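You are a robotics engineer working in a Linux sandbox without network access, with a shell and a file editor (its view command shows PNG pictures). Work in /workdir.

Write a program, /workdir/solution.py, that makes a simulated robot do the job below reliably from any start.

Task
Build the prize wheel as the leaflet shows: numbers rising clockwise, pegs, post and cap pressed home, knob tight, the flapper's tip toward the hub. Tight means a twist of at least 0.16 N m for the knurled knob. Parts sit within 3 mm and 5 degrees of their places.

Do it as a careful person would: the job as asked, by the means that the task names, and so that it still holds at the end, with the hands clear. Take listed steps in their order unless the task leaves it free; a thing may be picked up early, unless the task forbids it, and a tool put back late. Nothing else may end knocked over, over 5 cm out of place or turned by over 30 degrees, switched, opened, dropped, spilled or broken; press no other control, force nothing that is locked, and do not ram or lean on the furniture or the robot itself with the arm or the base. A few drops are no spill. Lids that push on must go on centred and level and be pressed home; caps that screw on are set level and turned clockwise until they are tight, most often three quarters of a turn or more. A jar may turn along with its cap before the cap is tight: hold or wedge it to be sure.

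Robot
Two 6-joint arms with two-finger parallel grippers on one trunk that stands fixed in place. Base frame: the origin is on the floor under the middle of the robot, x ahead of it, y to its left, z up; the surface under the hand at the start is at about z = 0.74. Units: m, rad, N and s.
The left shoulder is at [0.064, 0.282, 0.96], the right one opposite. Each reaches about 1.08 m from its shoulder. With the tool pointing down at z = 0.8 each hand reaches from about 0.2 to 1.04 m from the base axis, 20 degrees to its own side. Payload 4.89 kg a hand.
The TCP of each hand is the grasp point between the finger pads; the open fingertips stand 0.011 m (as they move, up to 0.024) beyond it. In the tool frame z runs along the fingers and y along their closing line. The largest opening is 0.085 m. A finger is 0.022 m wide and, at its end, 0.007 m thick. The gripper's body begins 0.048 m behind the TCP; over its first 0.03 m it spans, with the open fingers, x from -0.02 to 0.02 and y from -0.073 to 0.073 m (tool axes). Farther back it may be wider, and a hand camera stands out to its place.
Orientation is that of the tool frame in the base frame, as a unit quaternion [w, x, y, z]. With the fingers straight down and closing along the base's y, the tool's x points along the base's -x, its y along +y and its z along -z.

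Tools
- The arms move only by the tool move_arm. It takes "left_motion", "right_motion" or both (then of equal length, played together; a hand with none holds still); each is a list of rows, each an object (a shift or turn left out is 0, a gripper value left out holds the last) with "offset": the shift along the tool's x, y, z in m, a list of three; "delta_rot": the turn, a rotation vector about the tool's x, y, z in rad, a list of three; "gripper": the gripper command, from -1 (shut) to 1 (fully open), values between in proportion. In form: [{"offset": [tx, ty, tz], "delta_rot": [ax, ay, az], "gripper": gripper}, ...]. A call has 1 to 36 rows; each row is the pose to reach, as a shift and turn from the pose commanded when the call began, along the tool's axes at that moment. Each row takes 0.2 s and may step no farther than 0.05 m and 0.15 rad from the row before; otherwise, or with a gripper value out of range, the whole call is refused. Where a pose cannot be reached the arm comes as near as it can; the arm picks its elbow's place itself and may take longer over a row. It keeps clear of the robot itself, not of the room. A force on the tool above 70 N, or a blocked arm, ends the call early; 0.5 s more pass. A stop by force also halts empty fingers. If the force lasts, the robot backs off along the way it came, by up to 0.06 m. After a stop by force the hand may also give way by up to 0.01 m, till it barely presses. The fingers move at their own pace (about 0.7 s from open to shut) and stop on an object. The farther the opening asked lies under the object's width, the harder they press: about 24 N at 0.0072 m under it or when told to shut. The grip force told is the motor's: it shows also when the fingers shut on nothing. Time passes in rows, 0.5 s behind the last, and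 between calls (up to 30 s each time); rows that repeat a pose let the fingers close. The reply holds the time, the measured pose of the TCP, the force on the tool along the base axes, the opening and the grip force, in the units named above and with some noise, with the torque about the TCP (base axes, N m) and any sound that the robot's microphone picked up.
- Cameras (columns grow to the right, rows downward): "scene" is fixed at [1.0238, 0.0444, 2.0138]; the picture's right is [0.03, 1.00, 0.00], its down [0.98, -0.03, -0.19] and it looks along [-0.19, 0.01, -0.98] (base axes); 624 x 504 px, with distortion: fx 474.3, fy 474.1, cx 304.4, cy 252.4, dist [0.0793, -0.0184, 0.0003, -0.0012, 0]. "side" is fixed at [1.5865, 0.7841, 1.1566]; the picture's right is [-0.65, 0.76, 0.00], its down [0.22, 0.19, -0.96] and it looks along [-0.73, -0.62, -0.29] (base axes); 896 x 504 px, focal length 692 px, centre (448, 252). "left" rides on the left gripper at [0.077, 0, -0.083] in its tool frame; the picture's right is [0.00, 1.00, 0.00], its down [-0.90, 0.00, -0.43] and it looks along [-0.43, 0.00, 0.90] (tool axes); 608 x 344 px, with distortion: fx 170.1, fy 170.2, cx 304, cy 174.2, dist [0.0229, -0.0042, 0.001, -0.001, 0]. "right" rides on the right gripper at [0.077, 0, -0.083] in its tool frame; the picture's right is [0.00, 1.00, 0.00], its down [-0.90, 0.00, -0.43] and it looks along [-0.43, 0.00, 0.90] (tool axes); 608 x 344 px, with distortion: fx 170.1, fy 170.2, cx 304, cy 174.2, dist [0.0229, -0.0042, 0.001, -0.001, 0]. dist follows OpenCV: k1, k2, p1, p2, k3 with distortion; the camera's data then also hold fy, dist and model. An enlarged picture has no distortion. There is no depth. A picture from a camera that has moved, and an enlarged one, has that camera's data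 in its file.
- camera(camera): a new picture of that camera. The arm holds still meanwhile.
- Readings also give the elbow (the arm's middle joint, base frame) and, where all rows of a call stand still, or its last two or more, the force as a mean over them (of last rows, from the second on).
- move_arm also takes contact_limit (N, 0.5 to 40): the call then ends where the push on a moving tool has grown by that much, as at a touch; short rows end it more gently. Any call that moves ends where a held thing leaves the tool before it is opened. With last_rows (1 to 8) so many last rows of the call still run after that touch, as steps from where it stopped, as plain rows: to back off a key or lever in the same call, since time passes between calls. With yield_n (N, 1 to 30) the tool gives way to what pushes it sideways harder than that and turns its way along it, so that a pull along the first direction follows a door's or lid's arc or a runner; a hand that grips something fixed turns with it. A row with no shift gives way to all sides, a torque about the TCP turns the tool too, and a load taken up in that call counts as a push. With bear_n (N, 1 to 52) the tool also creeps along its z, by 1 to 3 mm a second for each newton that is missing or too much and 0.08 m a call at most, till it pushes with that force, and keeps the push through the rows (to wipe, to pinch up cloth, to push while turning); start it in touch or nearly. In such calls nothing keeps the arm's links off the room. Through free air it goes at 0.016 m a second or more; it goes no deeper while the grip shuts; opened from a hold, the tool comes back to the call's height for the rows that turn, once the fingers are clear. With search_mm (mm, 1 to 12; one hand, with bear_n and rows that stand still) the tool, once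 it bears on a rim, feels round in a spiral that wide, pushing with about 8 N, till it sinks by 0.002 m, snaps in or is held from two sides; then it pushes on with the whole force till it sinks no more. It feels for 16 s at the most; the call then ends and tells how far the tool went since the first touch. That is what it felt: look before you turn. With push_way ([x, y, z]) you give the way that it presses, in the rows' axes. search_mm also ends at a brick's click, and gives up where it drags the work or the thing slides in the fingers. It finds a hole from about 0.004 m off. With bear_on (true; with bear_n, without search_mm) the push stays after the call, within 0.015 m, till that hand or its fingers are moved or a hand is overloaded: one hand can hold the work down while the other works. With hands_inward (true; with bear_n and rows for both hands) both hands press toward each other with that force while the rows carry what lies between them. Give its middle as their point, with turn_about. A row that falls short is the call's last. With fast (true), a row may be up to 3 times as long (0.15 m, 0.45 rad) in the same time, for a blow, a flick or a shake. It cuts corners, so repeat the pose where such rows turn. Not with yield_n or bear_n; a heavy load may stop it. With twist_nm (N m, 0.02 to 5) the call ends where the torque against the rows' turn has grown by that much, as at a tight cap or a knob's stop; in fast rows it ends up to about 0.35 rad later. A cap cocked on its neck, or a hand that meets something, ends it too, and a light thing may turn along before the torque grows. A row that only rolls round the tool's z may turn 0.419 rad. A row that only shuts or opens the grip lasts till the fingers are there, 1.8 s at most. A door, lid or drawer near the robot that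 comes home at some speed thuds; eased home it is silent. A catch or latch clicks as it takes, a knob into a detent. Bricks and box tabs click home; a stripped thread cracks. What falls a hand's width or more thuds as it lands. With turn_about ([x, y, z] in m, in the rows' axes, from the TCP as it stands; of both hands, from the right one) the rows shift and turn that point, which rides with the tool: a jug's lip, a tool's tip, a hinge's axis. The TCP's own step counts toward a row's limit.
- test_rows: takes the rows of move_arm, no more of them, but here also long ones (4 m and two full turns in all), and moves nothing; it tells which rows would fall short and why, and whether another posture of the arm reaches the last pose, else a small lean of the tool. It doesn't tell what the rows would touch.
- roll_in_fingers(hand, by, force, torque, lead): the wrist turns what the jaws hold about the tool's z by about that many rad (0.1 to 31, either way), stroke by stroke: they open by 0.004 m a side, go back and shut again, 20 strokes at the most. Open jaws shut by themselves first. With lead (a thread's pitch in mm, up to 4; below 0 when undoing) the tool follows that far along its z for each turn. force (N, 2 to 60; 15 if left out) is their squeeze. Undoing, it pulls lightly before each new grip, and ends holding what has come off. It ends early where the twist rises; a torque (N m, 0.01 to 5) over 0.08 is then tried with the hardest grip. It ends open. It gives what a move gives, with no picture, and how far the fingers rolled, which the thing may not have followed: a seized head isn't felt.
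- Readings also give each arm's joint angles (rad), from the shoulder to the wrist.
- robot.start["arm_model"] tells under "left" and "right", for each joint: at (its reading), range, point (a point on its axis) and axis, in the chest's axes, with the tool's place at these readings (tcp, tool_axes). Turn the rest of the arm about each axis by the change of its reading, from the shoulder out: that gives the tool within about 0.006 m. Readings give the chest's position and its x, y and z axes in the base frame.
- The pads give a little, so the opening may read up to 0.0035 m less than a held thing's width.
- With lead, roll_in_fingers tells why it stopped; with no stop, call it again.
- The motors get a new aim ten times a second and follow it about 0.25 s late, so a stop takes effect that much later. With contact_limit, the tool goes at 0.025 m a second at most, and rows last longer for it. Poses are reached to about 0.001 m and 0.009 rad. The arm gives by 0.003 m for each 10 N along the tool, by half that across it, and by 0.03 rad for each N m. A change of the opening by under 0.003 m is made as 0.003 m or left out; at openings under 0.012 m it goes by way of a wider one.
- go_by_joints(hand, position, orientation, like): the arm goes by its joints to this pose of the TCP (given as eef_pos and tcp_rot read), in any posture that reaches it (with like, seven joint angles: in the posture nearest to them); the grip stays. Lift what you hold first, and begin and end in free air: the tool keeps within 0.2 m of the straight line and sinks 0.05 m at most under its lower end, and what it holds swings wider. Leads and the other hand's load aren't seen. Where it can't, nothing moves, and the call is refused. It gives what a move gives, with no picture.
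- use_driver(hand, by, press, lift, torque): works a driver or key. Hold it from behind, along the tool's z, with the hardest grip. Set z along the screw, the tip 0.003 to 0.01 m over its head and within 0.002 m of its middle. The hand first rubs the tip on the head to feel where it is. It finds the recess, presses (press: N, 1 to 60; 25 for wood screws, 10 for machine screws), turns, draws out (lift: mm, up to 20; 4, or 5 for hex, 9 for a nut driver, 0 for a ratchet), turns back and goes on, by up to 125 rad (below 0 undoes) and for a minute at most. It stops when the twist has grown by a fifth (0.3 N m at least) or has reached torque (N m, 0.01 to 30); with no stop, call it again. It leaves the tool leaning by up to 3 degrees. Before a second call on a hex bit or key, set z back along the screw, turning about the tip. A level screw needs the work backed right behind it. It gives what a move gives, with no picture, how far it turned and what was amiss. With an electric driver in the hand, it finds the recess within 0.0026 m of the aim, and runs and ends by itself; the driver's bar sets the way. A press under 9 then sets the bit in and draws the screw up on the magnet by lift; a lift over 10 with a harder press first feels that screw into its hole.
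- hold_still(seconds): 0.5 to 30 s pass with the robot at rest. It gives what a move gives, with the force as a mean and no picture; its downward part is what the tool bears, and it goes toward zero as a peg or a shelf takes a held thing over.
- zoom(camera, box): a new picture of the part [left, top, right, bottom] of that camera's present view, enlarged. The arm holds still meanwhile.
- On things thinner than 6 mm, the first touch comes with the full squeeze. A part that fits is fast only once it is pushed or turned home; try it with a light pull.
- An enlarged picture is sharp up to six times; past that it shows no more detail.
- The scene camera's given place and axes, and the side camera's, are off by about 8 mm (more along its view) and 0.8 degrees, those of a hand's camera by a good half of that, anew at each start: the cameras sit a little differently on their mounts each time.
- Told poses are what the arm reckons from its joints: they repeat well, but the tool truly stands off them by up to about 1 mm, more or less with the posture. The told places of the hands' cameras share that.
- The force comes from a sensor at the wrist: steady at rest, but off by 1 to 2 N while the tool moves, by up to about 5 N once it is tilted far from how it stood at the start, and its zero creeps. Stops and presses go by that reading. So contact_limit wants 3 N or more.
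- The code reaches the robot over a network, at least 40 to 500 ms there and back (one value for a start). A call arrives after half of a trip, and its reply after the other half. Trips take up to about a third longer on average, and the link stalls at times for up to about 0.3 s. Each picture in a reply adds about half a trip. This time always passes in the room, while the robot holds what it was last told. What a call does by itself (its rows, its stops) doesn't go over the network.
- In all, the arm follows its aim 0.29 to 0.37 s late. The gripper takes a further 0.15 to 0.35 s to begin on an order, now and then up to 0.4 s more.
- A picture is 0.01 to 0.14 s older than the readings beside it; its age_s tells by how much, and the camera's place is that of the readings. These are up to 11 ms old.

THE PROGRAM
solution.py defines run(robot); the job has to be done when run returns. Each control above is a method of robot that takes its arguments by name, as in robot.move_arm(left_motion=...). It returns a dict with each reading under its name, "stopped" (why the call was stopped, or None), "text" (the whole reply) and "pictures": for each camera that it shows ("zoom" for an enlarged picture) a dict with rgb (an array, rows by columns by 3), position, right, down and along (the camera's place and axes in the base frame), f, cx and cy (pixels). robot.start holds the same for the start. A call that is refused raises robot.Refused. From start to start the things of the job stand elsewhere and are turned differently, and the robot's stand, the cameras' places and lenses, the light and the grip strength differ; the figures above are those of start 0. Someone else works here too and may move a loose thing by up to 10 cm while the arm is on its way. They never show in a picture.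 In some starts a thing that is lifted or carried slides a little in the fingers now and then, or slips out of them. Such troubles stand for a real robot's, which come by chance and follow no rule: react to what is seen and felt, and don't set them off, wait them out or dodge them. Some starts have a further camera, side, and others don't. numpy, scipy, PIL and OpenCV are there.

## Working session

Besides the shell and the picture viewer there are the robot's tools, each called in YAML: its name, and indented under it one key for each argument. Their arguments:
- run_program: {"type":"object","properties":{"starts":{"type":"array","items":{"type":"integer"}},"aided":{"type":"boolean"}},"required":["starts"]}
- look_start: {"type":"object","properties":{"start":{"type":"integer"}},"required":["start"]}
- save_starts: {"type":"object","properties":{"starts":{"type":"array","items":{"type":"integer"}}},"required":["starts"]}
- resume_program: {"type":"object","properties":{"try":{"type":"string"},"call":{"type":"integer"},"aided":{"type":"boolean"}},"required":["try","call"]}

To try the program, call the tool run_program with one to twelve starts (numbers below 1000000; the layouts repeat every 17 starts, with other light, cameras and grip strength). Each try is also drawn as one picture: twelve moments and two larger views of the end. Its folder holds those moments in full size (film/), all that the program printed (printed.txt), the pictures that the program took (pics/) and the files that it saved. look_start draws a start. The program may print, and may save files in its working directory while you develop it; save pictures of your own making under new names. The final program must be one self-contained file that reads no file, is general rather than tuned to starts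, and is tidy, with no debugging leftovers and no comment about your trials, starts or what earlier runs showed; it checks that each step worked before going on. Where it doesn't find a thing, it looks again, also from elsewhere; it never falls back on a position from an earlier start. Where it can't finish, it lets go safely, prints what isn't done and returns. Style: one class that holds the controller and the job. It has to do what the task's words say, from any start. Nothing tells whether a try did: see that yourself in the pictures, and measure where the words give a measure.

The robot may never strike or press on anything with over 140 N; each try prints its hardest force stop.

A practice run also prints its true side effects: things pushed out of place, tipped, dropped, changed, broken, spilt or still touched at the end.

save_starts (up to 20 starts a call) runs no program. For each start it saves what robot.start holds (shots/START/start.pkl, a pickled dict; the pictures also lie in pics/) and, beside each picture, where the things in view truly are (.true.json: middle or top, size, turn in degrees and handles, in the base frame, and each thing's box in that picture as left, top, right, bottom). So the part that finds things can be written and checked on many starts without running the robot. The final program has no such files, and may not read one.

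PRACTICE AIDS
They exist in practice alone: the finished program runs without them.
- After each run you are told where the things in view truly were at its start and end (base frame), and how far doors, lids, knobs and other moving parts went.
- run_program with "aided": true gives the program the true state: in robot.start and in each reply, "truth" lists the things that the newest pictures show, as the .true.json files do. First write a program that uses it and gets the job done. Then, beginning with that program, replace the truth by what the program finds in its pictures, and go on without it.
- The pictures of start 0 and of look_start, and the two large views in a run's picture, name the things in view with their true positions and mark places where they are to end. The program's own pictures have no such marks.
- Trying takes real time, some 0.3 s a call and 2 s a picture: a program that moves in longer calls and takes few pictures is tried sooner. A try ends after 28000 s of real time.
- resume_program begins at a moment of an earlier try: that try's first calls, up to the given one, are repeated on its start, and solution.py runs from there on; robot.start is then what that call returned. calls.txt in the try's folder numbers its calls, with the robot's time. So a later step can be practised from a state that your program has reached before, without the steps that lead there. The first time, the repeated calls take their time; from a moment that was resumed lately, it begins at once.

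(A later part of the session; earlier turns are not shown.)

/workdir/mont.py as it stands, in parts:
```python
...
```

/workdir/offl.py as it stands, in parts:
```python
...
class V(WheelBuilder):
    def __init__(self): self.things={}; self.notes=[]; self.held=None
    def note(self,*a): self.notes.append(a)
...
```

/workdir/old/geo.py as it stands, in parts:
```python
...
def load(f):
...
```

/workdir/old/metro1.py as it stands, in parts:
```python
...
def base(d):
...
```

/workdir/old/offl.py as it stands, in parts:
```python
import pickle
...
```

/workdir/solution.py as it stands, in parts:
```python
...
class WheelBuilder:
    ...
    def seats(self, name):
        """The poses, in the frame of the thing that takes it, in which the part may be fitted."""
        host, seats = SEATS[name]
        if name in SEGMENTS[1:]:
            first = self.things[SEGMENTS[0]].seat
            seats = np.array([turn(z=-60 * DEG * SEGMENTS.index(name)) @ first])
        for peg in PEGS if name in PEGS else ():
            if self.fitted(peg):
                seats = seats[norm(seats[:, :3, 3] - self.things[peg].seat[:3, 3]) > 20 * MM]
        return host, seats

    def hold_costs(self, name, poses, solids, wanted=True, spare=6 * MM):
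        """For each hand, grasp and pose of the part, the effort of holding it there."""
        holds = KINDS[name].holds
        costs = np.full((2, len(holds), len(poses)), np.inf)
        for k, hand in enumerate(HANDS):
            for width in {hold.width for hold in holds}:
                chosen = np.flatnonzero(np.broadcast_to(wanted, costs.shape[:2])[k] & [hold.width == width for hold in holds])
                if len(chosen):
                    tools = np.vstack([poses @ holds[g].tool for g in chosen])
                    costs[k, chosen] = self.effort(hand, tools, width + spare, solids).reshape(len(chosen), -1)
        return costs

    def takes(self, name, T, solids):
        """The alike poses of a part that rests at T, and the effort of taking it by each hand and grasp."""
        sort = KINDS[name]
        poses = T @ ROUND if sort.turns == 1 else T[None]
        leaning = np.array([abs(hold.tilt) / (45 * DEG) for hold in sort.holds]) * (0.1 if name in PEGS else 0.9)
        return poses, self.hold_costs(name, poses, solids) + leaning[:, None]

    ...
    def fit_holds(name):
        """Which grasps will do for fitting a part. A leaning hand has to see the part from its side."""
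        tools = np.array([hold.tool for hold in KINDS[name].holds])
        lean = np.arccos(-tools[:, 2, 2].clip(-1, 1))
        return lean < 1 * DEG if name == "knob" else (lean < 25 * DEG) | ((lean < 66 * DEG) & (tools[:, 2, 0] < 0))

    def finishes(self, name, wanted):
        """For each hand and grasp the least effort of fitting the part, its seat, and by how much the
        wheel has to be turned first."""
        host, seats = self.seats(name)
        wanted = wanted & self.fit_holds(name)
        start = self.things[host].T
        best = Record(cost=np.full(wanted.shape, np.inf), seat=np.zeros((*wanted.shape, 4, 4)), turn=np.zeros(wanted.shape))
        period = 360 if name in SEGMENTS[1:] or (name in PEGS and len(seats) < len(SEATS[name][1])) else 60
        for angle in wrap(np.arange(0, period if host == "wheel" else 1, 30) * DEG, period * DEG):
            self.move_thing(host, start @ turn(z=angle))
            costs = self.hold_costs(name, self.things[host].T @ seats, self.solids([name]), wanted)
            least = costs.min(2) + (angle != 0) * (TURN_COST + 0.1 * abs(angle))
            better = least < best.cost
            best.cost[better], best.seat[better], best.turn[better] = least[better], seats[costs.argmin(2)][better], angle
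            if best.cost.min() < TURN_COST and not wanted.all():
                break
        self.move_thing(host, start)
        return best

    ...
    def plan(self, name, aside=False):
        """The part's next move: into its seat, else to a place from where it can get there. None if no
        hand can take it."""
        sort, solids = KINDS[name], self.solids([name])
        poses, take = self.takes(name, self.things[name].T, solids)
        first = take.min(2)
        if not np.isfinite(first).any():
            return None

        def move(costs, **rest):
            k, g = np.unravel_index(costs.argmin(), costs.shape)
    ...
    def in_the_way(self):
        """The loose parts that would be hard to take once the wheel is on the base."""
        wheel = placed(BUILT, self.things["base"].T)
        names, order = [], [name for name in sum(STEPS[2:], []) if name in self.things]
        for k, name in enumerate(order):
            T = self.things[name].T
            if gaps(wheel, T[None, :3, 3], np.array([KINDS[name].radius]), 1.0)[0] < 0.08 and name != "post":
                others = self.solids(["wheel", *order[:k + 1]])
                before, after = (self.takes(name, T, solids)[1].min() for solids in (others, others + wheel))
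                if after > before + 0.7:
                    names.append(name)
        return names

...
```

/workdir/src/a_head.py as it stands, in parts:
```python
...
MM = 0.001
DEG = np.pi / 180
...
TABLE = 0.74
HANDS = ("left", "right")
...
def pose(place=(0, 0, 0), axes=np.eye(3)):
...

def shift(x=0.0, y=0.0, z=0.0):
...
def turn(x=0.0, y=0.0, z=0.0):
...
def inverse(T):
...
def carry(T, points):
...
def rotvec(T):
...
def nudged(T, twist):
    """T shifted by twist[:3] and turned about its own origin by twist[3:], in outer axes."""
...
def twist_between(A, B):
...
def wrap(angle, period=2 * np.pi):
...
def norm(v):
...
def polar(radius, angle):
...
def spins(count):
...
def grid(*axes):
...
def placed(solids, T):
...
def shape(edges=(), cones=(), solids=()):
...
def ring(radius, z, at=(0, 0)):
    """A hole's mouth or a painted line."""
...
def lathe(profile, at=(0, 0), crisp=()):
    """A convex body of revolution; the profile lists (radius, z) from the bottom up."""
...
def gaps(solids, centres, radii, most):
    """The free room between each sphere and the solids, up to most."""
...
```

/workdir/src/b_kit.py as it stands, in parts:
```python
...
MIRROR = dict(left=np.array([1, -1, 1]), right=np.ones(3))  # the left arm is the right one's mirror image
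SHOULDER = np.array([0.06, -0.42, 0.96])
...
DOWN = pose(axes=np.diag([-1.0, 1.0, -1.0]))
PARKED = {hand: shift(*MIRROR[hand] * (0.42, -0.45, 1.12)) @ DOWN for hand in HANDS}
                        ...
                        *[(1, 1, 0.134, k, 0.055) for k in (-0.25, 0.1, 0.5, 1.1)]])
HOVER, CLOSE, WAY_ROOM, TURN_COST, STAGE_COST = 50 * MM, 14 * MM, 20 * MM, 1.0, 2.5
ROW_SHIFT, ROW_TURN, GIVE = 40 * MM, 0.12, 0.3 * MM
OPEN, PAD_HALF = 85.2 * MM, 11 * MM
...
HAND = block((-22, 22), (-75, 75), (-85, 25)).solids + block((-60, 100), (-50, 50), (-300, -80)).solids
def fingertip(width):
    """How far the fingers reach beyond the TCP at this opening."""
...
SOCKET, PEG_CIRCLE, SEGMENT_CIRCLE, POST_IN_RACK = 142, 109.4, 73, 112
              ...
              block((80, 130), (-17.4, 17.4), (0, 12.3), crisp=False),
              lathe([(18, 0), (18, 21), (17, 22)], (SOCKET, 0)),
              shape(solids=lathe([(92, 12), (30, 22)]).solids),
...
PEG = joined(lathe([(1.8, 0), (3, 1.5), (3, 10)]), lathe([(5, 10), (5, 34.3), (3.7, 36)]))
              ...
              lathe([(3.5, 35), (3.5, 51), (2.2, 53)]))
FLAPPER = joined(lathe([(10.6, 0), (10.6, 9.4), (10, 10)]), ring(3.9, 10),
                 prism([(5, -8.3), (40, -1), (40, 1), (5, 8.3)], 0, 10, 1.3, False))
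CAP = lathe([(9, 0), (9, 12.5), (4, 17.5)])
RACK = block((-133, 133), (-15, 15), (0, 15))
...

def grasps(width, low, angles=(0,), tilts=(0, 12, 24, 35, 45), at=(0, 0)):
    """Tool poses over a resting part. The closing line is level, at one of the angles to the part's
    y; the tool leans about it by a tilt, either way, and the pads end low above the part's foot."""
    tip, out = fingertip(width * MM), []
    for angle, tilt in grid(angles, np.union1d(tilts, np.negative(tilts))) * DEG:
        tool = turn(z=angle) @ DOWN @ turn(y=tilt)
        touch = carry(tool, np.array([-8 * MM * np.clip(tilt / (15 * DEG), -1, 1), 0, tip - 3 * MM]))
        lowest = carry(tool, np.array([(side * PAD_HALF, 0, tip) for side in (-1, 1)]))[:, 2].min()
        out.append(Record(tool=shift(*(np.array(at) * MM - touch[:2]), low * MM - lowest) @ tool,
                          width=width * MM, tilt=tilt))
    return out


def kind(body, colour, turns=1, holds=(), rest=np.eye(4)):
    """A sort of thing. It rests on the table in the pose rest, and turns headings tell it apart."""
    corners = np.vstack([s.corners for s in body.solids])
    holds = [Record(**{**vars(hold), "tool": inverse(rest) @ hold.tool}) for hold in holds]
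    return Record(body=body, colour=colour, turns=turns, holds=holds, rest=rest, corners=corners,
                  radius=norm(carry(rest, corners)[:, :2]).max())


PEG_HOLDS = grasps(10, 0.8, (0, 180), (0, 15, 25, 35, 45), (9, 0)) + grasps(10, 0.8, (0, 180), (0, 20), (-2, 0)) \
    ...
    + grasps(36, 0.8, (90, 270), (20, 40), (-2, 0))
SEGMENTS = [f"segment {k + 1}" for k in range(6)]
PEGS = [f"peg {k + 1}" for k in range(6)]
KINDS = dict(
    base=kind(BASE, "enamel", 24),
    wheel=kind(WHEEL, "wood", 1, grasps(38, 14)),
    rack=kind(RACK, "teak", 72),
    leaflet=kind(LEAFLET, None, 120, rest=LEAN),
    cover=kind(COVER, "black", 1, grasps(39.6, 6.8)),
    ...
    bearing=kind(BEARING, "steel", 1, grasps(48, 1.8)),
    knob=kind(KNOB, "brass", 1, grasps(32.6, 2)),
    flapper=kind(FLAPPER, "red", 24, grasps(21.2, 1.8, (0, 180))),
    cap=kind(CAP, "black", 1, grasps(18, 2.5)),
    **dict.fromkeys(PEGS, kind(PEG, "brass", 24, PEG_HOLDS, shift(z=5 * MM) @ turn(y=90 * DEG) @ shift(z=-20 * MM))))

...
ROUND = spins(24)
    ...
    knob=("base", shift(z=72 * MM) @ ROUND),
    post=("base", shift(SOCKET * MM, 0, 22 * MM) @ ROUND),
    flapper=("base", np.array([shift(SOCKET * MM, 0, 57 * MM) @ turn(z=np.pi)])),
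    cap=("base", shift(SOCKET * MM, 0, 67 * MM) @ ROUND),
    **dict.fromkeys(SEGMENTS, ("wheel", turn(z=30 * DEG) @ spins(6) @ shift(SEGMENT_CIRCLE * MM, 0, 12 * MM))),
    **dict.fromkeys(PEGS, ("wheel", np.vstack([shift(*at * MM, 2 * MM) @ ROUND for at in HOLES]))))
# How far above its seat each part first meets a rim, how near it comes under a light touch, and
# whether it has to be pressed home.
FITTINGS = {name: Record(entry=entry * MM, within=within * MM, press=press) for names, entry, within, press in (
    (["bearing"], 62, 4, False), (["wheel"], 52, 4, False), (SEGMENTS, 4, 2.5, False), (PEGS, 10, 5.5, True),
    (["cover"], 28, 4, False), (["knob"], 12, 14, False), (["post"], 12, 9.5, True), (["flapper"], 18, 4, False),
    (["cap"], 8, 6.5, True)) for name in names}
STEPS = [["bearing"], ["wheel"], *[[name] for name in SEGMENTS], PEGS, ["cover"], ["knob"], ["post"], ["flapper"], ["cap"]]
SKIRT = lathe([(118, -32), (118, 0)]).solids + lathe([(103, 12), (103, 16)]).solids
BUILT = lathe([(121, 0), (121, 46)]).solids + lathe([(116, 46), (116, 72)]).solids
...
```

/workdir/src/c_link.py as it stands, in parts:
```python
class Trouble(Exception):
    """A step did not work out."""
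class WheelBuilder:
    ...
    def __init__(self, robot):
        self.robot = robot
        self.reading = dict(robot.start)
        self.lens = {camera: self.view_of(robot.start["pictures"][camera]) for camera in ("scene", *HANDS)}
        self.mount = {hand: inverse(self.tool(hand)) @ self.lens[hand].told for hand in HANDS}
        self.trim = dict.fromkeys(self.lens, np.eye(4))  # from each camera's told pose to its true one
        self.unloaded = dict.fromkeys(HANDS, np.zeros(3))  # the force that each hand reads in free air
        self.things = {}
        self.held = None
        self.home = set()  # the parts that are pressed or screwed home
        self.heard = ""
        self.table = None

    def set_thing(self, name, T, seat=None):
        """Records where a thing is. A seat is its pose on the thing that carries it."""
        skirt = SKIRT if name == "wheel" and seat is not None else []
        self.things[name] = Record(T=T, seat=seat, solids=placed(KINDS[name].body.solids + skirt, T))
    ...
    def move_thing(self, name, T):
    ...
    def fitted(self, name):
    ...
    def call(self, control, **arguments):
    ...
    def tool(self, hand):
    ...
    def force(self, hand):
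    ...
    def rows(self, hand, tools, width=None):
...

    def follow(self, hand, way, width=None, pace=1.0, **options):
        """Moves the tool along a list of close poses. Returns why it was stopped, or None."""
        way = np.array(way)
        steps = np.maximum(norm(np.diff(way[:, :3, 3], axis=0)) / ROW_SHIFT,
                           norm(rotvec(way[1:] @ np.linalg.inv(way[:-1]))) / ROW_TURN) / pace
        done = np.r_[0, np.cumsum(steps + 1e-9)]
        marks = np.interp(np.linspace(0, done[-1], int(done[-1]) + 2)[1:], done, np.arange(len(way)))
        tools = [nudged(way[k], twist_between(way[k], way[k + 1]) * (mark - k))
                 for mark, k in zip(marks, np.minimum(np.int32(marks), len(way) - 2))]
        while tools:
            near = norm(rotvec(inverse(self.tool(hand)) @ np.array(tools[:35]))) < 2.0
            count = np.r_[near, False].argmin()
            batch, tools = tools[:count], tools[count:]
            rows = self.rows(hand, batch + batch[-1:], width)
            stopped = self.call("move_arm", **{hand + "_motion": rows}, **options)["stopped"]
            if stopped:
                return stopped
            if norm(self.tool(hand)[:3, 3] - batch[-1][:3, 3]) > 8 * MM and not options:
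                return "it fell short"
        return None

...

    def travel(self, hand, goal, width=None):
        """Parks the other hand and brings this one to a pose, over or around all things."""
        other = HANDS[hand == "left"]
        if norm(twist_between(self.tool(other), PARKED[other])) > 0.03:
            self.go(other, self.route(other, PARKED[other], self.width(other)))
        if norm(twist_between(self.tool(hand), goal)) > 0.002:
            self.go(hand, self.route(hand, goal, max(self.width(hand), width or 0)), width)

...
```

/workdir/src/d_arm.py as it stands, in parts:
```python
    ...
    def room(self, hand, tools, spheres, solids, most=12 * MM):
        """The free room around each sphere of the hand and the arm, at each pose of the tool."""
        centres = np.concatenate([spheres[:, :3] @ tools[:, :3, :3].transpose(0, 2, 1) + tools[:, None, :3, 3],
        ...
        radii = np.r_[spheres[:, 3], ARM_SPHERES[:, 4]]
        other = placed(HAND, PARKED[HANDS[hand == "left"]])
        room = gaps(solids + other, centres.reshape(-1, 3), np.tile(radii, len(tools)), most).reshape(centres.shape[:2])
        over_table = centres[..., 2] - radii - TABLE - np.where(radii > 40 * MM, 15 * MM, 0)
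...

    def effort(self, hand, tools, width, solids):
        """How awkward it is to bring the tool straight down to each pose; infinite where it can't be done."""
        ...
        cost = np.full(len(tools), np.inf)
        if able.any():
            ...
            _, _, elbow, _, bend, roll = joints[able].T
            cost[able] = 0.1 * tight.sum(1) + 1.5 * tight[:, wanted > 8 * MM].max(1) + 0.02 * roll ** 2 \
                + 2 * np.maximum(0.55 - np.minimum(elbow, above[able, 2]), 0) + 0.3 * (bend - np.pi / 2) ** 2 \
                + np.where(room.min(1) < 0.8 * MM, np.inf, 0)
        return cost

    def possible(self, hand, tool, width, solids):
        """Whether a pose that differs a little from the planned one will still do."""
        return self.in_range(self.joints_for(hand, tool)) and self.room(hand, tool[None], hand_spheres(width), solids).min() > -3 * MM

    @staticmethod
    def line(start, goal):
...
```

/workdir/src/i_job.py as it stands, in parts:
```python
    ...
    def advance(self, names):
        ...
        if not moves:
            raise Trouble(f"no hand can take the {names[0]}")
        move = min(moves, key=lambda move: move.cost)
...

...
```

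View /workdir/view/m.png

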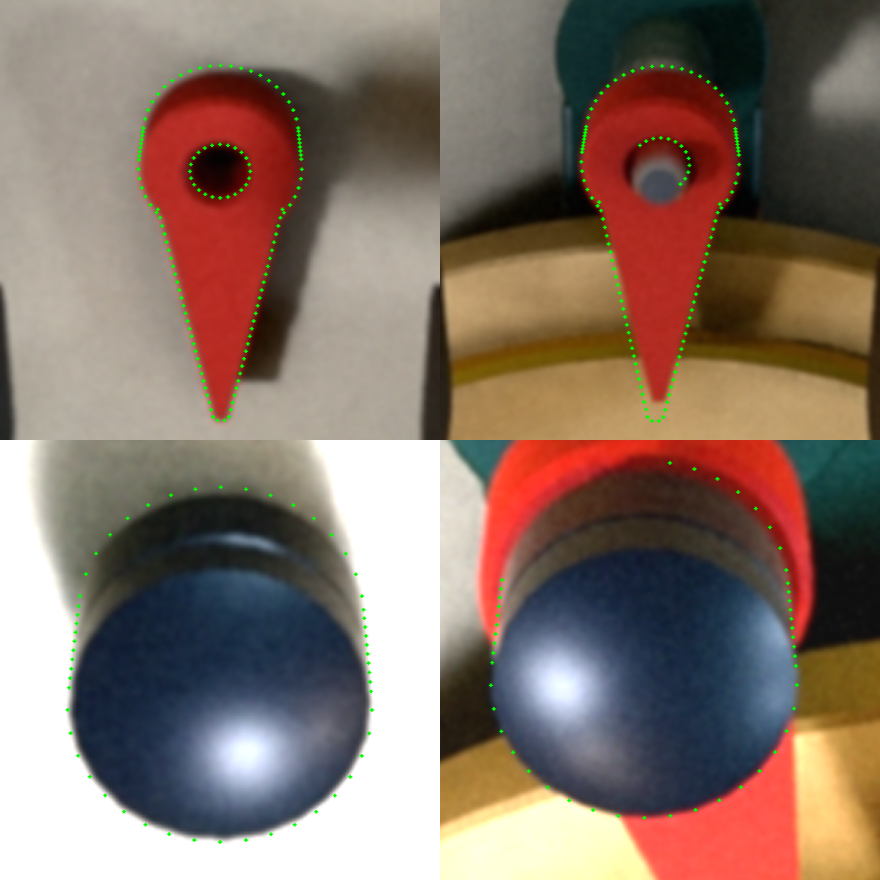

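```bash
cd /workdir; cp -r src old/src_2200; python3 - <<'E'
p='src/b_kit.py'; s=open(p).read()
def rep(a,b):
    global s
    assert a in s,a
    s=s.replace(a,b)
rep("lathe([(18, 0), (18, 21), (17, 22)], (SOCKET, 0)),","lathe([(18, 0), (18, 21), (17, 22)], (SOCKET, 0)), ring(4.3, 22, (SOCKET, 0)),")
rep("lathe([(10.6, 0), (10.6, 9.4), (10, 10)])","lathe([(9.8, 0), (10.5, 0.8), (10.5, 9.3), (9.8, 10)])")
rep("(40, -1), (40, 1)","(39.6, -1), (39.6, 1)")
rep("CAP = lathe([(9, 0), (9, 12.5), (4, 17.5)])","CAP = lathe([(8.6, 0), (9, 0.5), (9, 12), (6.5, 14.4), (3, 15.8)])")
rep('''def grasps(width, low, angles=(0,), tilts=(0, 12, 24, 35, 45), at=(0, 0)):
    """Tool poses over a resting part. The closing line is level, at one of the angles to the part's
    y; the tool leans about it by a tilt, either way, and the pads end low above the part's foot."""''',
'''def grasps(width, low, angles=(0,), tilts=(0, 12, 24, 35, 45), at=(0, 0), askew=0):
    """Tool poses over a resting part. The closing line is level, at one of the angles to the part's
    y; the tool leans about it by a tilt, either way, and the pads end low above the part's foot.
    Fingers that come askew need a wider span and turn the part square as they close."""''')
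rep('''        out.append(Record(tool=shift(*(np.array(at) * MM - touch[:2]), low * MM - lowest) @ tool,
                          width=width * MM, tilt=tilt))''','''        there, tool = shift(*np.array(at) * MM), shift(*-touch[:2], low * MM - lowest) @ tool
        out.append(Record(tool=there @ turn(z=askew * DEG) @ tool, square=there @ tool, width=width * MM, tilt=tilt,
                          span=width * MM + 2 * PAD_HALF * abs(askew) * DEG, rough=False))''')
rep('''def kind(body, colour, turns=1, holds=(), rest=np.eye(4)):
    """A sort of thing. It rests on the table in the pose rest, and turns headings tell it apart."""
    corners = np.vstack([s.corners for s in body.solids])
    holds = [Record(**{**vars(hold), "tool": inverse(rest) @ hold.tool}) for hold in holds]''','''def kind(body, colour, turns=1, holds=(), rough=(), rest=np.eye(4)):
    """A sort of thing. It rests on the table in the pose rest, and turns headings tell it apart.
    The rough grasps only serve to get it out of a tight place."""
    corners = np.vstack([s.corners for s in body.solids])
    holds = [Record(**{**vars(hold), "tool": inverse(rest) @ hold.tool, "square": inverse(rest) @ hold.square, "rough": k > 0})
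             for k, some in enumerate((holds, rough)) for hold in some]''')
rep('''SEGMENTS = [f"segment''','''PEG_ROUGH = [hold for x in (-3, 4, 11) for askew in (-32, -16, 16, 32)
             for hold in grasps(10, 0.8, (0, 180), (0, 15, 30, 45), (x, 0), askew)] \\
    + [hold for x in (-12, 18) for askew in (-20, 0, 20) for hold in grasps(10, 0.8, (0, 180), (0,), (x, 0), askew)]
SEGMENTS = [f"segment''')
rep('''kind(PEG, "brass", 24, PEG_HOLDS, shift(z=5 * MM) @ turn(y=90 * DEG) @ shift(z=-20 * MM))))''','''kind(PEG, "brass", 24, PEG_HOLDS, PEG_ROUGH,
                               shift(z=5 * MM) @ turn(y=90 * DEG) @ shift(z=-20 * MM))))''')
rep("grasps(32.6, 2)","grasps(32.6, 3.5)")
rep("grasps(21.2, 1.8, (0, 180))","grasps(21, 1.8, (0, 180))")
rep('''    post=("base", shift(SOCKET * MM, 0, 22 * MM) @ ROUND),
    flapper=("base", np.array([shift(SOCKET * MM, 0, 57 * MM) @ turn(z=np.pi)])),
    cap=("base", shift(SOCKET * MM, 0, 67 * MM) @ ROUND),''','''    post=("base", shift(SOCKET * MM, 0, 21.5 * MM) @ ROUND),
    flapper=("post", np.array([shift(z=35 * MM) @ turn(z=np.pi)])),
    cap=("post", shift(z=45 * MM) @ ROUND),''')
old=s[s.index("# How far above its seat each part first meets"):s.index("STEPS = [")]
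rep(old,'''# How far above its seat each part first meets a rim, how near it comes under a light touch, and
# how near it is under a firm push once it is home, if it has to be pressed or screwed there.
FITTINGS = {name: Record(entry=entry * MM, within=within * MM, home=home and home * MM) for names, entry, within, home in (
    (["bearing"], 62, 4, None), (["wheel"], 52, 4, None), (SEGMENTS, 4, 2.2, None), (PEGS, 10, 6.3, -3),
    (["cover"], 28, 4, None), (["knob"], 12, 10.8, 2.5), (["post"], 12, 6, 0.3), (["flapper"], 18, 5, None),
    (["cap"], 8, 5, 0.5)) for name in names}
THREAD_START, THREAD_LEAD, TIGHT = 9.6 * MM, 1.25, 0.24
''')
rep("HOVER, CLOSE, WAY_ROOM, TURN_COST, STAGE_COST = 50 * MM, 14 * MM, 20 * MM, 1.0, 2.5","HOVER, CLOSE, WAY_ROOM = 50 * MM, 14 * MM, 20 * MM\nTURN_COST, STAGE_COST, DRAG_COST, GRAZE_COST = 1.0, 2.5, 5.0, 6.0")
open(p,'w').write(s)

p='src/c_link.py'; s=open(p).read()
rep('''        self.table = None

''','''        self.table = None
        self.doubt = 0  # setbacks since the last progress; they make the planner try other ways
        self.chance = np.random.default_rng(0)

''')
old=s[s.index("    def follow(self"):s.index("    def travel(self")]
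rep(old,'''    def move(self, hand, tools, width=None, **options):
        """Plays one row for each pose. Returns whether a touch ended it, as was asked."""
        stopped = self.call("move_arm", **{hand + "_motion": self.rows(hand, tools, width)}, **options)["stopped"]
        if stopped and "as was asked" not in stopped and "search_mm" not in options:
            raise Trouble(f"the {hand} hand was {stopped}")
        return bool(stopped)

    def follow(self, hand, way, width=None, pace=1.0, **options):
        """Moves the tool along a list of close poses. Returns whether a touch ended it."""
        way = np.array(way)
        steps = np.maximum(norm(np.diff(way[:, :3, 3], axis=0)) / ROW_SHIFT,
                           norm(rotvec(way[1:] @ np.linalg.inv(way[:-1]))) / ROW_TURN) / pace
        done = np.r_[0, np.cumsum(steps + 1e-9)]
        marks = np.interp(np.linspace(0, done[-1], int(done[-1]) + 2)[1:], done, np.arange(len(way)))
        tools = [nudged(way[k], twist_between(way[k], way[k + 1]) * (mark - k))
                 for mark, k in zip(marks, np.minimum(np.int32(marks), len(way) - 2))]
        while tools:
            near = norm(rotvec(inverse(self.tool(hand)) @ np.array(tools[:35]))) < 2.0
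            count = np.r_[near, False].argmin()
            batch, tools = tools[:count], tools[count:]
            if self.move(hand, batch + batch[-1:], width, **options):
                return True
            if norm(self.tool(hand)[:3, 3] - batch[-1][:3, 3]) > 8 * MM and not options:
                raise Trouble(f"the {hand} hand fell short")
        return False

    def slide(self, hand, goal, width=None, **options):
        """Moves the tool in a straight line. Returns whether a touch ended it."""
        return self.follow(hand, self.line(self.tool(hand), goal), width, **options)

    def go(self, hand, way, width=None, pace=1.0):
        """Moves the tool through free air, along a way or straight to a pose."""
        self.follow(hand, way if way.ndim == 3 else self.line(self.tool(hand), way), width, pace)
        self.unloaded[hand] = np.array(self.reading[hand + "_force"])

    def grip(self, hand, width):
        self.move(hand, [self.tool(hand)], width)

    def relax(self, hand):
        """Takes back the push of the arm, which gives like a spring."""
        for _ in range(3):
            if norm(self.force(hand)) > 3:
                self.move(hand, [shift(*self.force(hand) * GIVE) @ self.tool(hand)] * 2)

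''')
rep("ROW_SHIFT","ROW_SHIFT")
open(p,'w').write(s)
p='src/b_kit.py'; s=open(p).read()
rep("ROW_SHIFT, ROW_TURN, GIVE = 40 * MM, 0.12, 0.3 * MM","ROW_SHIFT, ROW_TURN = 40 * MM, 0.12\nGIVE = np.array([0.15, 0.15, 0.3]) * MM  # of the arm, for each newton")
open(p,'w').write(s)

p='src/d_arm.py'; s=open(p).read()
rep('''        other = placed(HAND, PARKED[HANDS[hand == "left"]])
''','''        other = [s for low in (0, -0.12) for s in placed(HAND, shift(z=low) @ PARKED[HANDS[hand == "left"]])]
''')
old=s[s.index("            cost[able] = 0.1 *"):s.index("        return cost\n")]
rep(old,'''            posture = 0.02 * roll ** 2 + 0.3 * (bend - np.pi / 2) ** 2 + 2 * np.maximum(elbow - 2.2, 0) \\
                + 2 * np.maximum(0.55 - np.minimum(elbow, above[able, 2]), 0)
            blocked = (room < np.where(wanted > 20 * MM, -3 * MM, 0.8 * MM)).any(1)
            cost[able] = np.where(blocked, np.inf, posture + 0.1 * tight.sum(1) + 1.5 * tight[:, wanted > 8 * MM].max(1)
                                  + GRAZE_COST * (room.min(1) < 0.8 * MM))
''')
rep("        return cost\n","        return cost + 0.4 * self.doubt * self.chance.random(len(cost))\n")
rep(".min() > -3 * MM\n",".min() > -4 * MM\n")
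open(p,'w').write(s)
E
cat > src/g_plan.py <<'E'
    # ------------------------------------------------------------ planning

    def seats(self, name):
        """The poses, in the frame of the thing that takes it, in which the part may be fitted."""
        host, seats = SEATS[name]
        if name in SEGMENTS[1:]:
            first = self.things[SEGMENTS[0]].seat
            seats = np.array([turn(z=-60 * DEG * SEGMENTS.index(name)) @ first])
        for peg in PEGS if name in PEGS else ():
            if self.fitted(peg):
                seats = seats[norm(seats[:, :3, 3] - self.things[peg].seat[:3, 3]) > 20 * MM]
        return host, seats

    def hold_costs(self, name, poses, solids, wanted=True):
        """For each hand, grasp and pose of the part, the effort of holding it there."""
        holds = KINDS[name].holds
        costs = np.full((2, len(holds), len(poses)), np.inf)
        for k, hand in enumerate(HANDS):
            for width in {hold.span for hold in holds}:
                chosen = np.flatnonzero(np.broadcast_to(wanted, costs.shape[:2])[k] & [hold.span == width for hold in holds])
                if len(chosen):
                    tools = np.vstack([poses @ holds[g].tool for g in chosen])
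                    costs[k, chosen] = self.effort(hand, tools, width + 6 * MM, solids).reshape(len(chosen), -1)
        return costs

    def takes(self, name, T, solids):
        """The alike poses of a part that rests at T, and the effort of taking it by each hand and grasp."""
        sort = KINDS[name]
        poses = T @ ROUND if sort.turns == 1 else T[None]
        extra = [abs(hold.tilt) / (45 * DEG) * (0.1 if name in PEGS else 0.9) + hold.rough for hold in sort.holds]
        return poses, self.hold_costs(name, poses, solids) + np.c_[extra]

    @staticmethod
    def fit_holds(name):
        """Which grasps will do for fitting a part. A leaning hand has to see the part from its side."""
        tools = np.array([hold.tool for hold in KINDS[name].holds])
        lean = np.arccos(-tools[:, 2, 2].clip(-1, 1))
        fine = np.array([not hold.rough for hold in KINDS[name].holds])
        return fine & ((lean < 25 * DEG) | ((lean < 66 * DEG) & (tools[:, 2, 0] < 0)))

    def finishes(self, name, wanted):
        """For each hand and grasp the least effort of fitting the part, its seat, and by how much the
        wheel has to be turned first."""
        host, seats = self.seats(name)
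        wanted = wanted & self.fit_holds(name)
        start = self.things[host].T
        best = Record(cost=np.full(wanted.shape, np.inf), seat=np.zeros((*wanted.shape, 4, 4)), turn=np.zeros(wanted.shape))
        period = 360 if name in SEGMENTS[1:] or (name in PEGS and len(seats) < len(SEATS[name][1])) else 60
        for angle in wrap(np.arange(0, period if host == "wheel" else 1, 30) * DEG, period * DEG):
            self.move_thing(host, start @ turn(z=angle))
            costs = self.hold_costs(name, self.things[host].T @ seats, self.solids([name]), wanted)
            least = costs.min(2) + (angle != 0) * (TURN_COST + 0.1 * abs(angle))
            better = least < best.cost
            best.cost[better], best.seat[better], best.turn[better] = least[better], seats[costs.argmin(2)][better], angle
            if best.cost.min() < TURN_COST:
                break
        self.move_thing(host, start)
        return best

    def free_spots(self, name):
        """Places on the table, handy for either arm or both, where the part is in nothing's way."""
        spots = grid(*[np.arange(low + 0.08, high - 0.08, 0.02) for low, high in self.table.T])
        centres = np.c_[spots, np.full(len(spots), TABLE + 8 * MM)]
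        solids = self.solids([name]) + placed(BUILT, self.things["base"].T)
        spare = gaps(solids, centres, np.full(len(spots), KINDS[name].radius), 0.06)
        remote = 0.3 * norm(spots - self.things["base"].T[:2, 3])
        awkward = np.array([np.abs(norm(spots - (SHOULDER * MIRROR[hand])[:2]) - 0.58) for hand in HANDS])
        chosen = []
        for demerit in np.repeat([awkward.max(0), *awkward], 4, 0):
            merit = np.where(spare > 15 * MM, 3 * spare - demerit - remote, -np.inf)
            for spot in chosen:
                merit[norm(spots - spot) < 0.07] = -np.inf
            if np.isfinite(merit.max()):
                chosen.append(spots[merit.argmax()])
        return chosen

    def plan(self, name, aside=False):
        """The part's next move: into its seat, else to a place from where it can get there. None if no
        hand can get at it."""
        sort, solids = KINDS[name], self.solids([name])
        poses, take = self.takes(name, self.things[name].T, solids)
        first = take.min(2)

        def move(costs, **rest):
            k, g = np.unravel_index(costs.argmin(), costs.shape)
            return Record(name=name, hand=HANDS[k], hold=sort.holds[g], part=poses[take[k, g].argmin()],
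                          cost=costs[k, g], **{key: value[k, g] for key, value in rest.items()})

        best = self.plan_drag(name) if first.min() > DRAG_COST else Record(cost=np.inf)
        if np.isfinite(first.min()):
            last = np.where([self.fit_holds(name)] * 2, 0, np.inf)
            if not aside:
                end = self.finishes(name, np.isfinite(first))
                best = min(best, move(first + end.cost, seat=end.seat, turn=end.turn), key=lambda move: move.cost)
                if best.cost < STAGE_COST + first.min() + 0.5:
                    return best
                last = self.finishes(name, np.ones(first.shape, bool)).cost
            handy = np.isfinite(first) & (first.argsort(1).argsort(1) < 10)
            for spot in self.free_spots(name):
                poses_there = shift(*spot, TABLE) @ spins(12) @ sort.rest
                there = self.hold_costs(name, poses_there, solids, handy | np.isfinite(last))
                onward = (there + last[..., None]).min((0, 1))
                costs = first[..., None] + there + (onward.min() if sort.turns == 1 else onward) + STAGE_COST
                if costs.min() < best.cost:
                    best = move(costs.min(2), place=poses_there[costs.argmin(2)])
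        return best if np.isfinite(best.cost) else None

    def plan_drag(self, name):
        """How a fingertip can pull a part over the table to where a hand can take it, or nearer to that."""
        sort, T, solids = KINDS[name], self.things[name].T, self.solids([name])
        corners = carry(T, sort.corners)
        top = shift(*(corners.min(0) + corners.max(0))[:2] / 2, corners[:, 2].max())
        tips = np.vstack([top @ ROUND @ DOWN @ turn(y=tilt) @ shift(PAD_HALF * np.sign(tilt), 0, -fingertip(0))
                          for tilt in np.array([0, -25, 25, -40, 40, -50, 50]) * DEG])
        rim = carry(T, sort.body.edges[::len(sort.body.edges) // 40 + 1, :3])
        options = sorted(((cost, hand, k) for hand in HANDS for k, cost in enumerate(self.effort(hand, tips, 0, solids))))
        best = Record(cost=np.inf)
        for length, angle in grid((0.04, 0.07, 0.1, 0.14, 0.18), np.arange(24) * 15 * DEG):
            steps = np.array([shift(*polar(share * length, angle)) for share in np.linspace(0, 1, 13)[1:]])
            there = steps[-1] @ T
            swept = np.vstack([carry(step, rim) for step in steps])
            room = gaps(solids, swept, np.zeros(len(swept)), 12 * MM).reshape(len(steps), -1).min(1)
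            inside = (there[:2, 3] > self.table[0] + 0.06).all() and (there[:2, 3] < self.table[1] - 0.06).all()
            if not inside or np.isinf(options[0][0]) or (room < np.minimum(room[0], 6 * MM)).any() or room[0] < 0:
                continue
            far = min(norm(there[:2, 3] - (SHOULDER * MIRROR[hand])[:2]) for hand in HANDS)
            cost = DRAG_COST + 6 * length + min(self.takes(name, there, solids)[1].min(), 20 * max(far, 0.8))
            for start, hand, k in options[:6]:
                if cost + start < best.cost:
                    total = cost + max(start, self.effort(hand, steps[2::3] @ tips[k], 0, solids).max())
                    if total < best.cost:
                        best = Record(name=name, hand=hand, tip=inverse(T) @ tips[k], step=steps[-1], cost=total)
        return best

    def in_the_way(self):
        """The loose parts that would be hard to take once the wheel is on the base."""
        wheel = placed(BUILT, self.things["base"].T)
        names, order = [], [name for name in sum(STEPS[2:], []) if name in self.things]
        for k, name in enumerate(order):
            T = self.things[name].T
            if gaps(wheel, T[None, :3, 3], np.array([KINDS[name].radius]), 1.0)[0] < 0.1 and name != "post":
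                others = self.solids(["wheel", *order[:k + 1]])
                before, after = (self.takes(name, T, solids)[1].min() for solids in (others, others + wheel))
                if after > before + 0.7 + 0.4 * self.doubt:
                    names.append(name)
        return names

    def neighbours(self, name):
        """The loose parts next to a part, the nearest first."""
        centre = carry(self.things[name].T, KINDS[name].corners.mean(0))[None]
        apart = {other: gaps(self.things[other].solids, centre, np.array([KINDS[name].radius]), 1.0)[0]
                 for other in SEATS if other in self.things and other != name and not self.fitted(other)}
        return sorted((other for other in apart if apart[other] < 40 * MM), key=apart.get)

    def choose(self, names):
        """The next move toward fitting the easiest of some alike parts."""
        for name in self.in_the_way() if names == ["wheel"] else ():
            move = self.plan(name, aside=True)
            if move:
                return move
        moves = [move for move in map(self.plan, names) if move]
        if moves:
            return min(moves, key=lambda move: move.cost)
        for other in sum(map(self.neighbours, names), []):
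            move = self.plan(other, aside=True)
            if move:
                return move
        raise Trouble(f"no hand can take the {names[0]}")

E
cat > t_plan.py <<'E'
from offl import *
for s in map(int,sys.argv[1:]) if len(sys.argv)>1 else range(17):
    S=V()
    G=pickle.load(open(f'survey/layout{s}.pkl','rb'))
    for n,T in G.items(): S.set_thing(n,T)
    b=G['base'][:2,3]; S.table=np.array([[b[0]-0.42,b[1]-0.58],[b[0]+0.4,b[1]+0.6]])
    out=[];t0=time.time()
    def show(m):
        n=m.name
        if hasattr(m,'step'): return n[:3]+n[-1]+':%sDRAG(%.2f,%.2f)/%.1f'%(m.hand[0].upper(),*m.step[:2,3],m.cost)
        return n[:3]+n[-1]+':%s%+d%s/%.1f'%(m.hand[0].upper(),round(m.hold.tilt/DEG),'~'*m.hold.rough,m.cost)+('>(%.2f,%.2f)'%tuple(m.place[:2,3]) if hasattr(m,'place') else 'T%d'%round(m.turn/DEG) if m.turn else '')
    for names in STEPS:
        for k in range(30):
            loose=[n for n in names if not S.fitted(n)]
            if not loose: break
            try: m=S.choose(loose)
            except Trouble:
                n=loose[0]; out.append('NONE-%s(%.2f,%.2f)'%(n,*S.things[n].T[:2,3])); S.set_thing(n,S.things[SEATS[n][0]].T@S.seats(n)[1][0],S.seats(n)[1][0]); continue
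            n=m.name
            if m.cost>1.5: out.append(('EARLY ' if n not in names else '')+show(m))
            if hasattr(m,'step'): S.set_thing(n,m.step@S.things[n].T); continue
            if hasattr(m,'place'): S.set_thing(n,m.place); continue
            host=SEATS[n][0]
            if m.turn: S.move_thing(host,S.things[host].T@turn(z=m.turn))
            seat=m.seat if n!='post' else SEATS[n][1][0]
            S.set_thing(n,S.things[host].T@seat,seat)
    print(s,'%.0fs'%(time.time()-t0),' '.join(out),flush=True)
E
sed -i 's/def __init__(self): self.things={}; self.notes=\[\]; self.held=None/def __init__(self): self.things={}; self.notes=[]; self.held=None; self.doubt=0; self.chance=np.random.default_rng(0)/' offl.py
python3 t_plan.py 0 2 4 6 8 10 12 14 16 > view/p0.txt 2>&1 &
python3 t_plan.py 1 3 5 7 9 11 13 15 > view/p1.txt 2>&1; wait; cat view/p0.txt view/p1.txt
```

```text
0 9s EARLY peg3:R+0/2.5>(0.56,0.17) peg2:L+25/2.3T30 peg1:R+0/2.8>(0.62,-0.46) peg5:R-20/3.9>(0.62,-0.38)
2 14s EARLY peg4:R+0/2.5>(0.61,-0.55) peg2:L+0/2.7>(0.61,0.30) peg1:R+20/2.8>(0.59,-0.59) peg5:R+0/3.7>(0.61,0.15) peg3:R+0/2.8>(0.63,-0.42)
4 11s EARLY peg5:L+35/2.8>(0.61,0.24) peg4:R+0/2.8>(0.55,-0.46) peg3:R+0/3.7>(0.61,0.09) peg2:R+35/3.0>(0.60,-0.58)
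6 6s seg5:L-12/1.5T60 seg6:LDRAG(-0.14,-0.04)/5.9 peg4:L+25/2.8T-30 peg1:R+20/2.9>(0.59,-0.62)
8 5s seg6:L-24/1.7T90 peg1:L+25/1.9T-60 peg5:R-45/3.4>(0.66,-0.46)
10 12s peg5:L+0/2.7>(0.63,0.42) peg1:R+0/2.8>(0.67,-0.36) peg2:L-40/3.1>(0.68,0.22) peg4:R+15~/4.8>(0.63,0.19)
12 7s EARLY peg6:R+0/2.5>(0.54,0.10) peg4:R+25/1.6 peg2:L+0/2.8>(0.54,0.14) peg1:R+0/3.8>(0.54,0.14)
14 4s EARLY peg5:R-20/2.6>(0.67,0.04) seg6:L-24/1.7T-30 peg5:L+0/2.8>(0.61,0.27) peg2:R+20/3.8>(0.59,0.09)
16 5s EARLY seg6:R+0/2.5>(0.62,0.06) EARLY peg2:L+0/2.5>(0.66,0.28) EARLY peg6:R+0/2.5>(0.66,-0.61) peg5:R+25/1.9T60 peg1:R+0/2.7>(0.56,0.09)
1 13s peg1:R+0/2.6>(0.59,0.23) peg4:L+0/2.7>(0.40,-0.05) peg5:L+0/2.7>(0.31,-0.10) peg6:R+0/2.8>(0.29,0.12)
3 9s peg2:L-15~/3.9>(0.63,0.32) peg3:L+15~/3.8>(0.53,0.22)
5 9s EARLY peg2:R+0/2.5>(0.58,-0.28) EARLY peg4:R+0/2.5>(0.68,-0.28) EARLY peg6:L-20/2.6>(0.64,-0.23) peg6:R+25/1.8T60 peg1:R+0/2.7>(0.56,0.17) peg5:R-15/2.7>(0.60,0.30)
7 6s EARLY peg3:R-40/2.8>(0.73,-0.41) EARLY peg6:R+0/2.5>(0.67,0.08) seg2:LDRAG(-0.14,-0.04)/5.9 seg6:LDRAG(-0.14,0.04)/6.1 peg6:L+25/2.2T90
9 7s EARLY peg3:R+45~/4.6>(0.64,0.02) seg4:L-35/1.9T-90 seg5:L-24/1.7T-60 peg6:R+45/1.6T-30 peg1:R+0/2.8>(0.56,-0.46) peg4:R+15~/4.8>(0.60,0.26)
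11 10s EARLY knob:R+45/5.2>(0.68,-0.64) seg3:LDRAG(-0.09,0.05)/5.7 seg3:L+0/1.6T150 seg5:L-12/1.6T150 peg3:R+0/2.8>(0.50,-0.59) peg4:R+0/3.8>(0.64,0.21) peg2:R-20/3.0>(0.56,-0.64) flar:LDRAG(-0.03,0.03)/5.3
13 5s EARLY peg5:R+0/2.5>(0.56,0.09) EARLY peg6:R+0/2.5>(0.54,0.15) peg1:L+35/1.6T60
15 7s seg5:LDRAG(-0.14,0.04)/6.0 seg6:LDRAG(-0.13,0.13)/6.7 seg6:R-35/2.0 peg3:R+35/1.9T60 peg5:L+0/2.6>(0.60,0.27)
```

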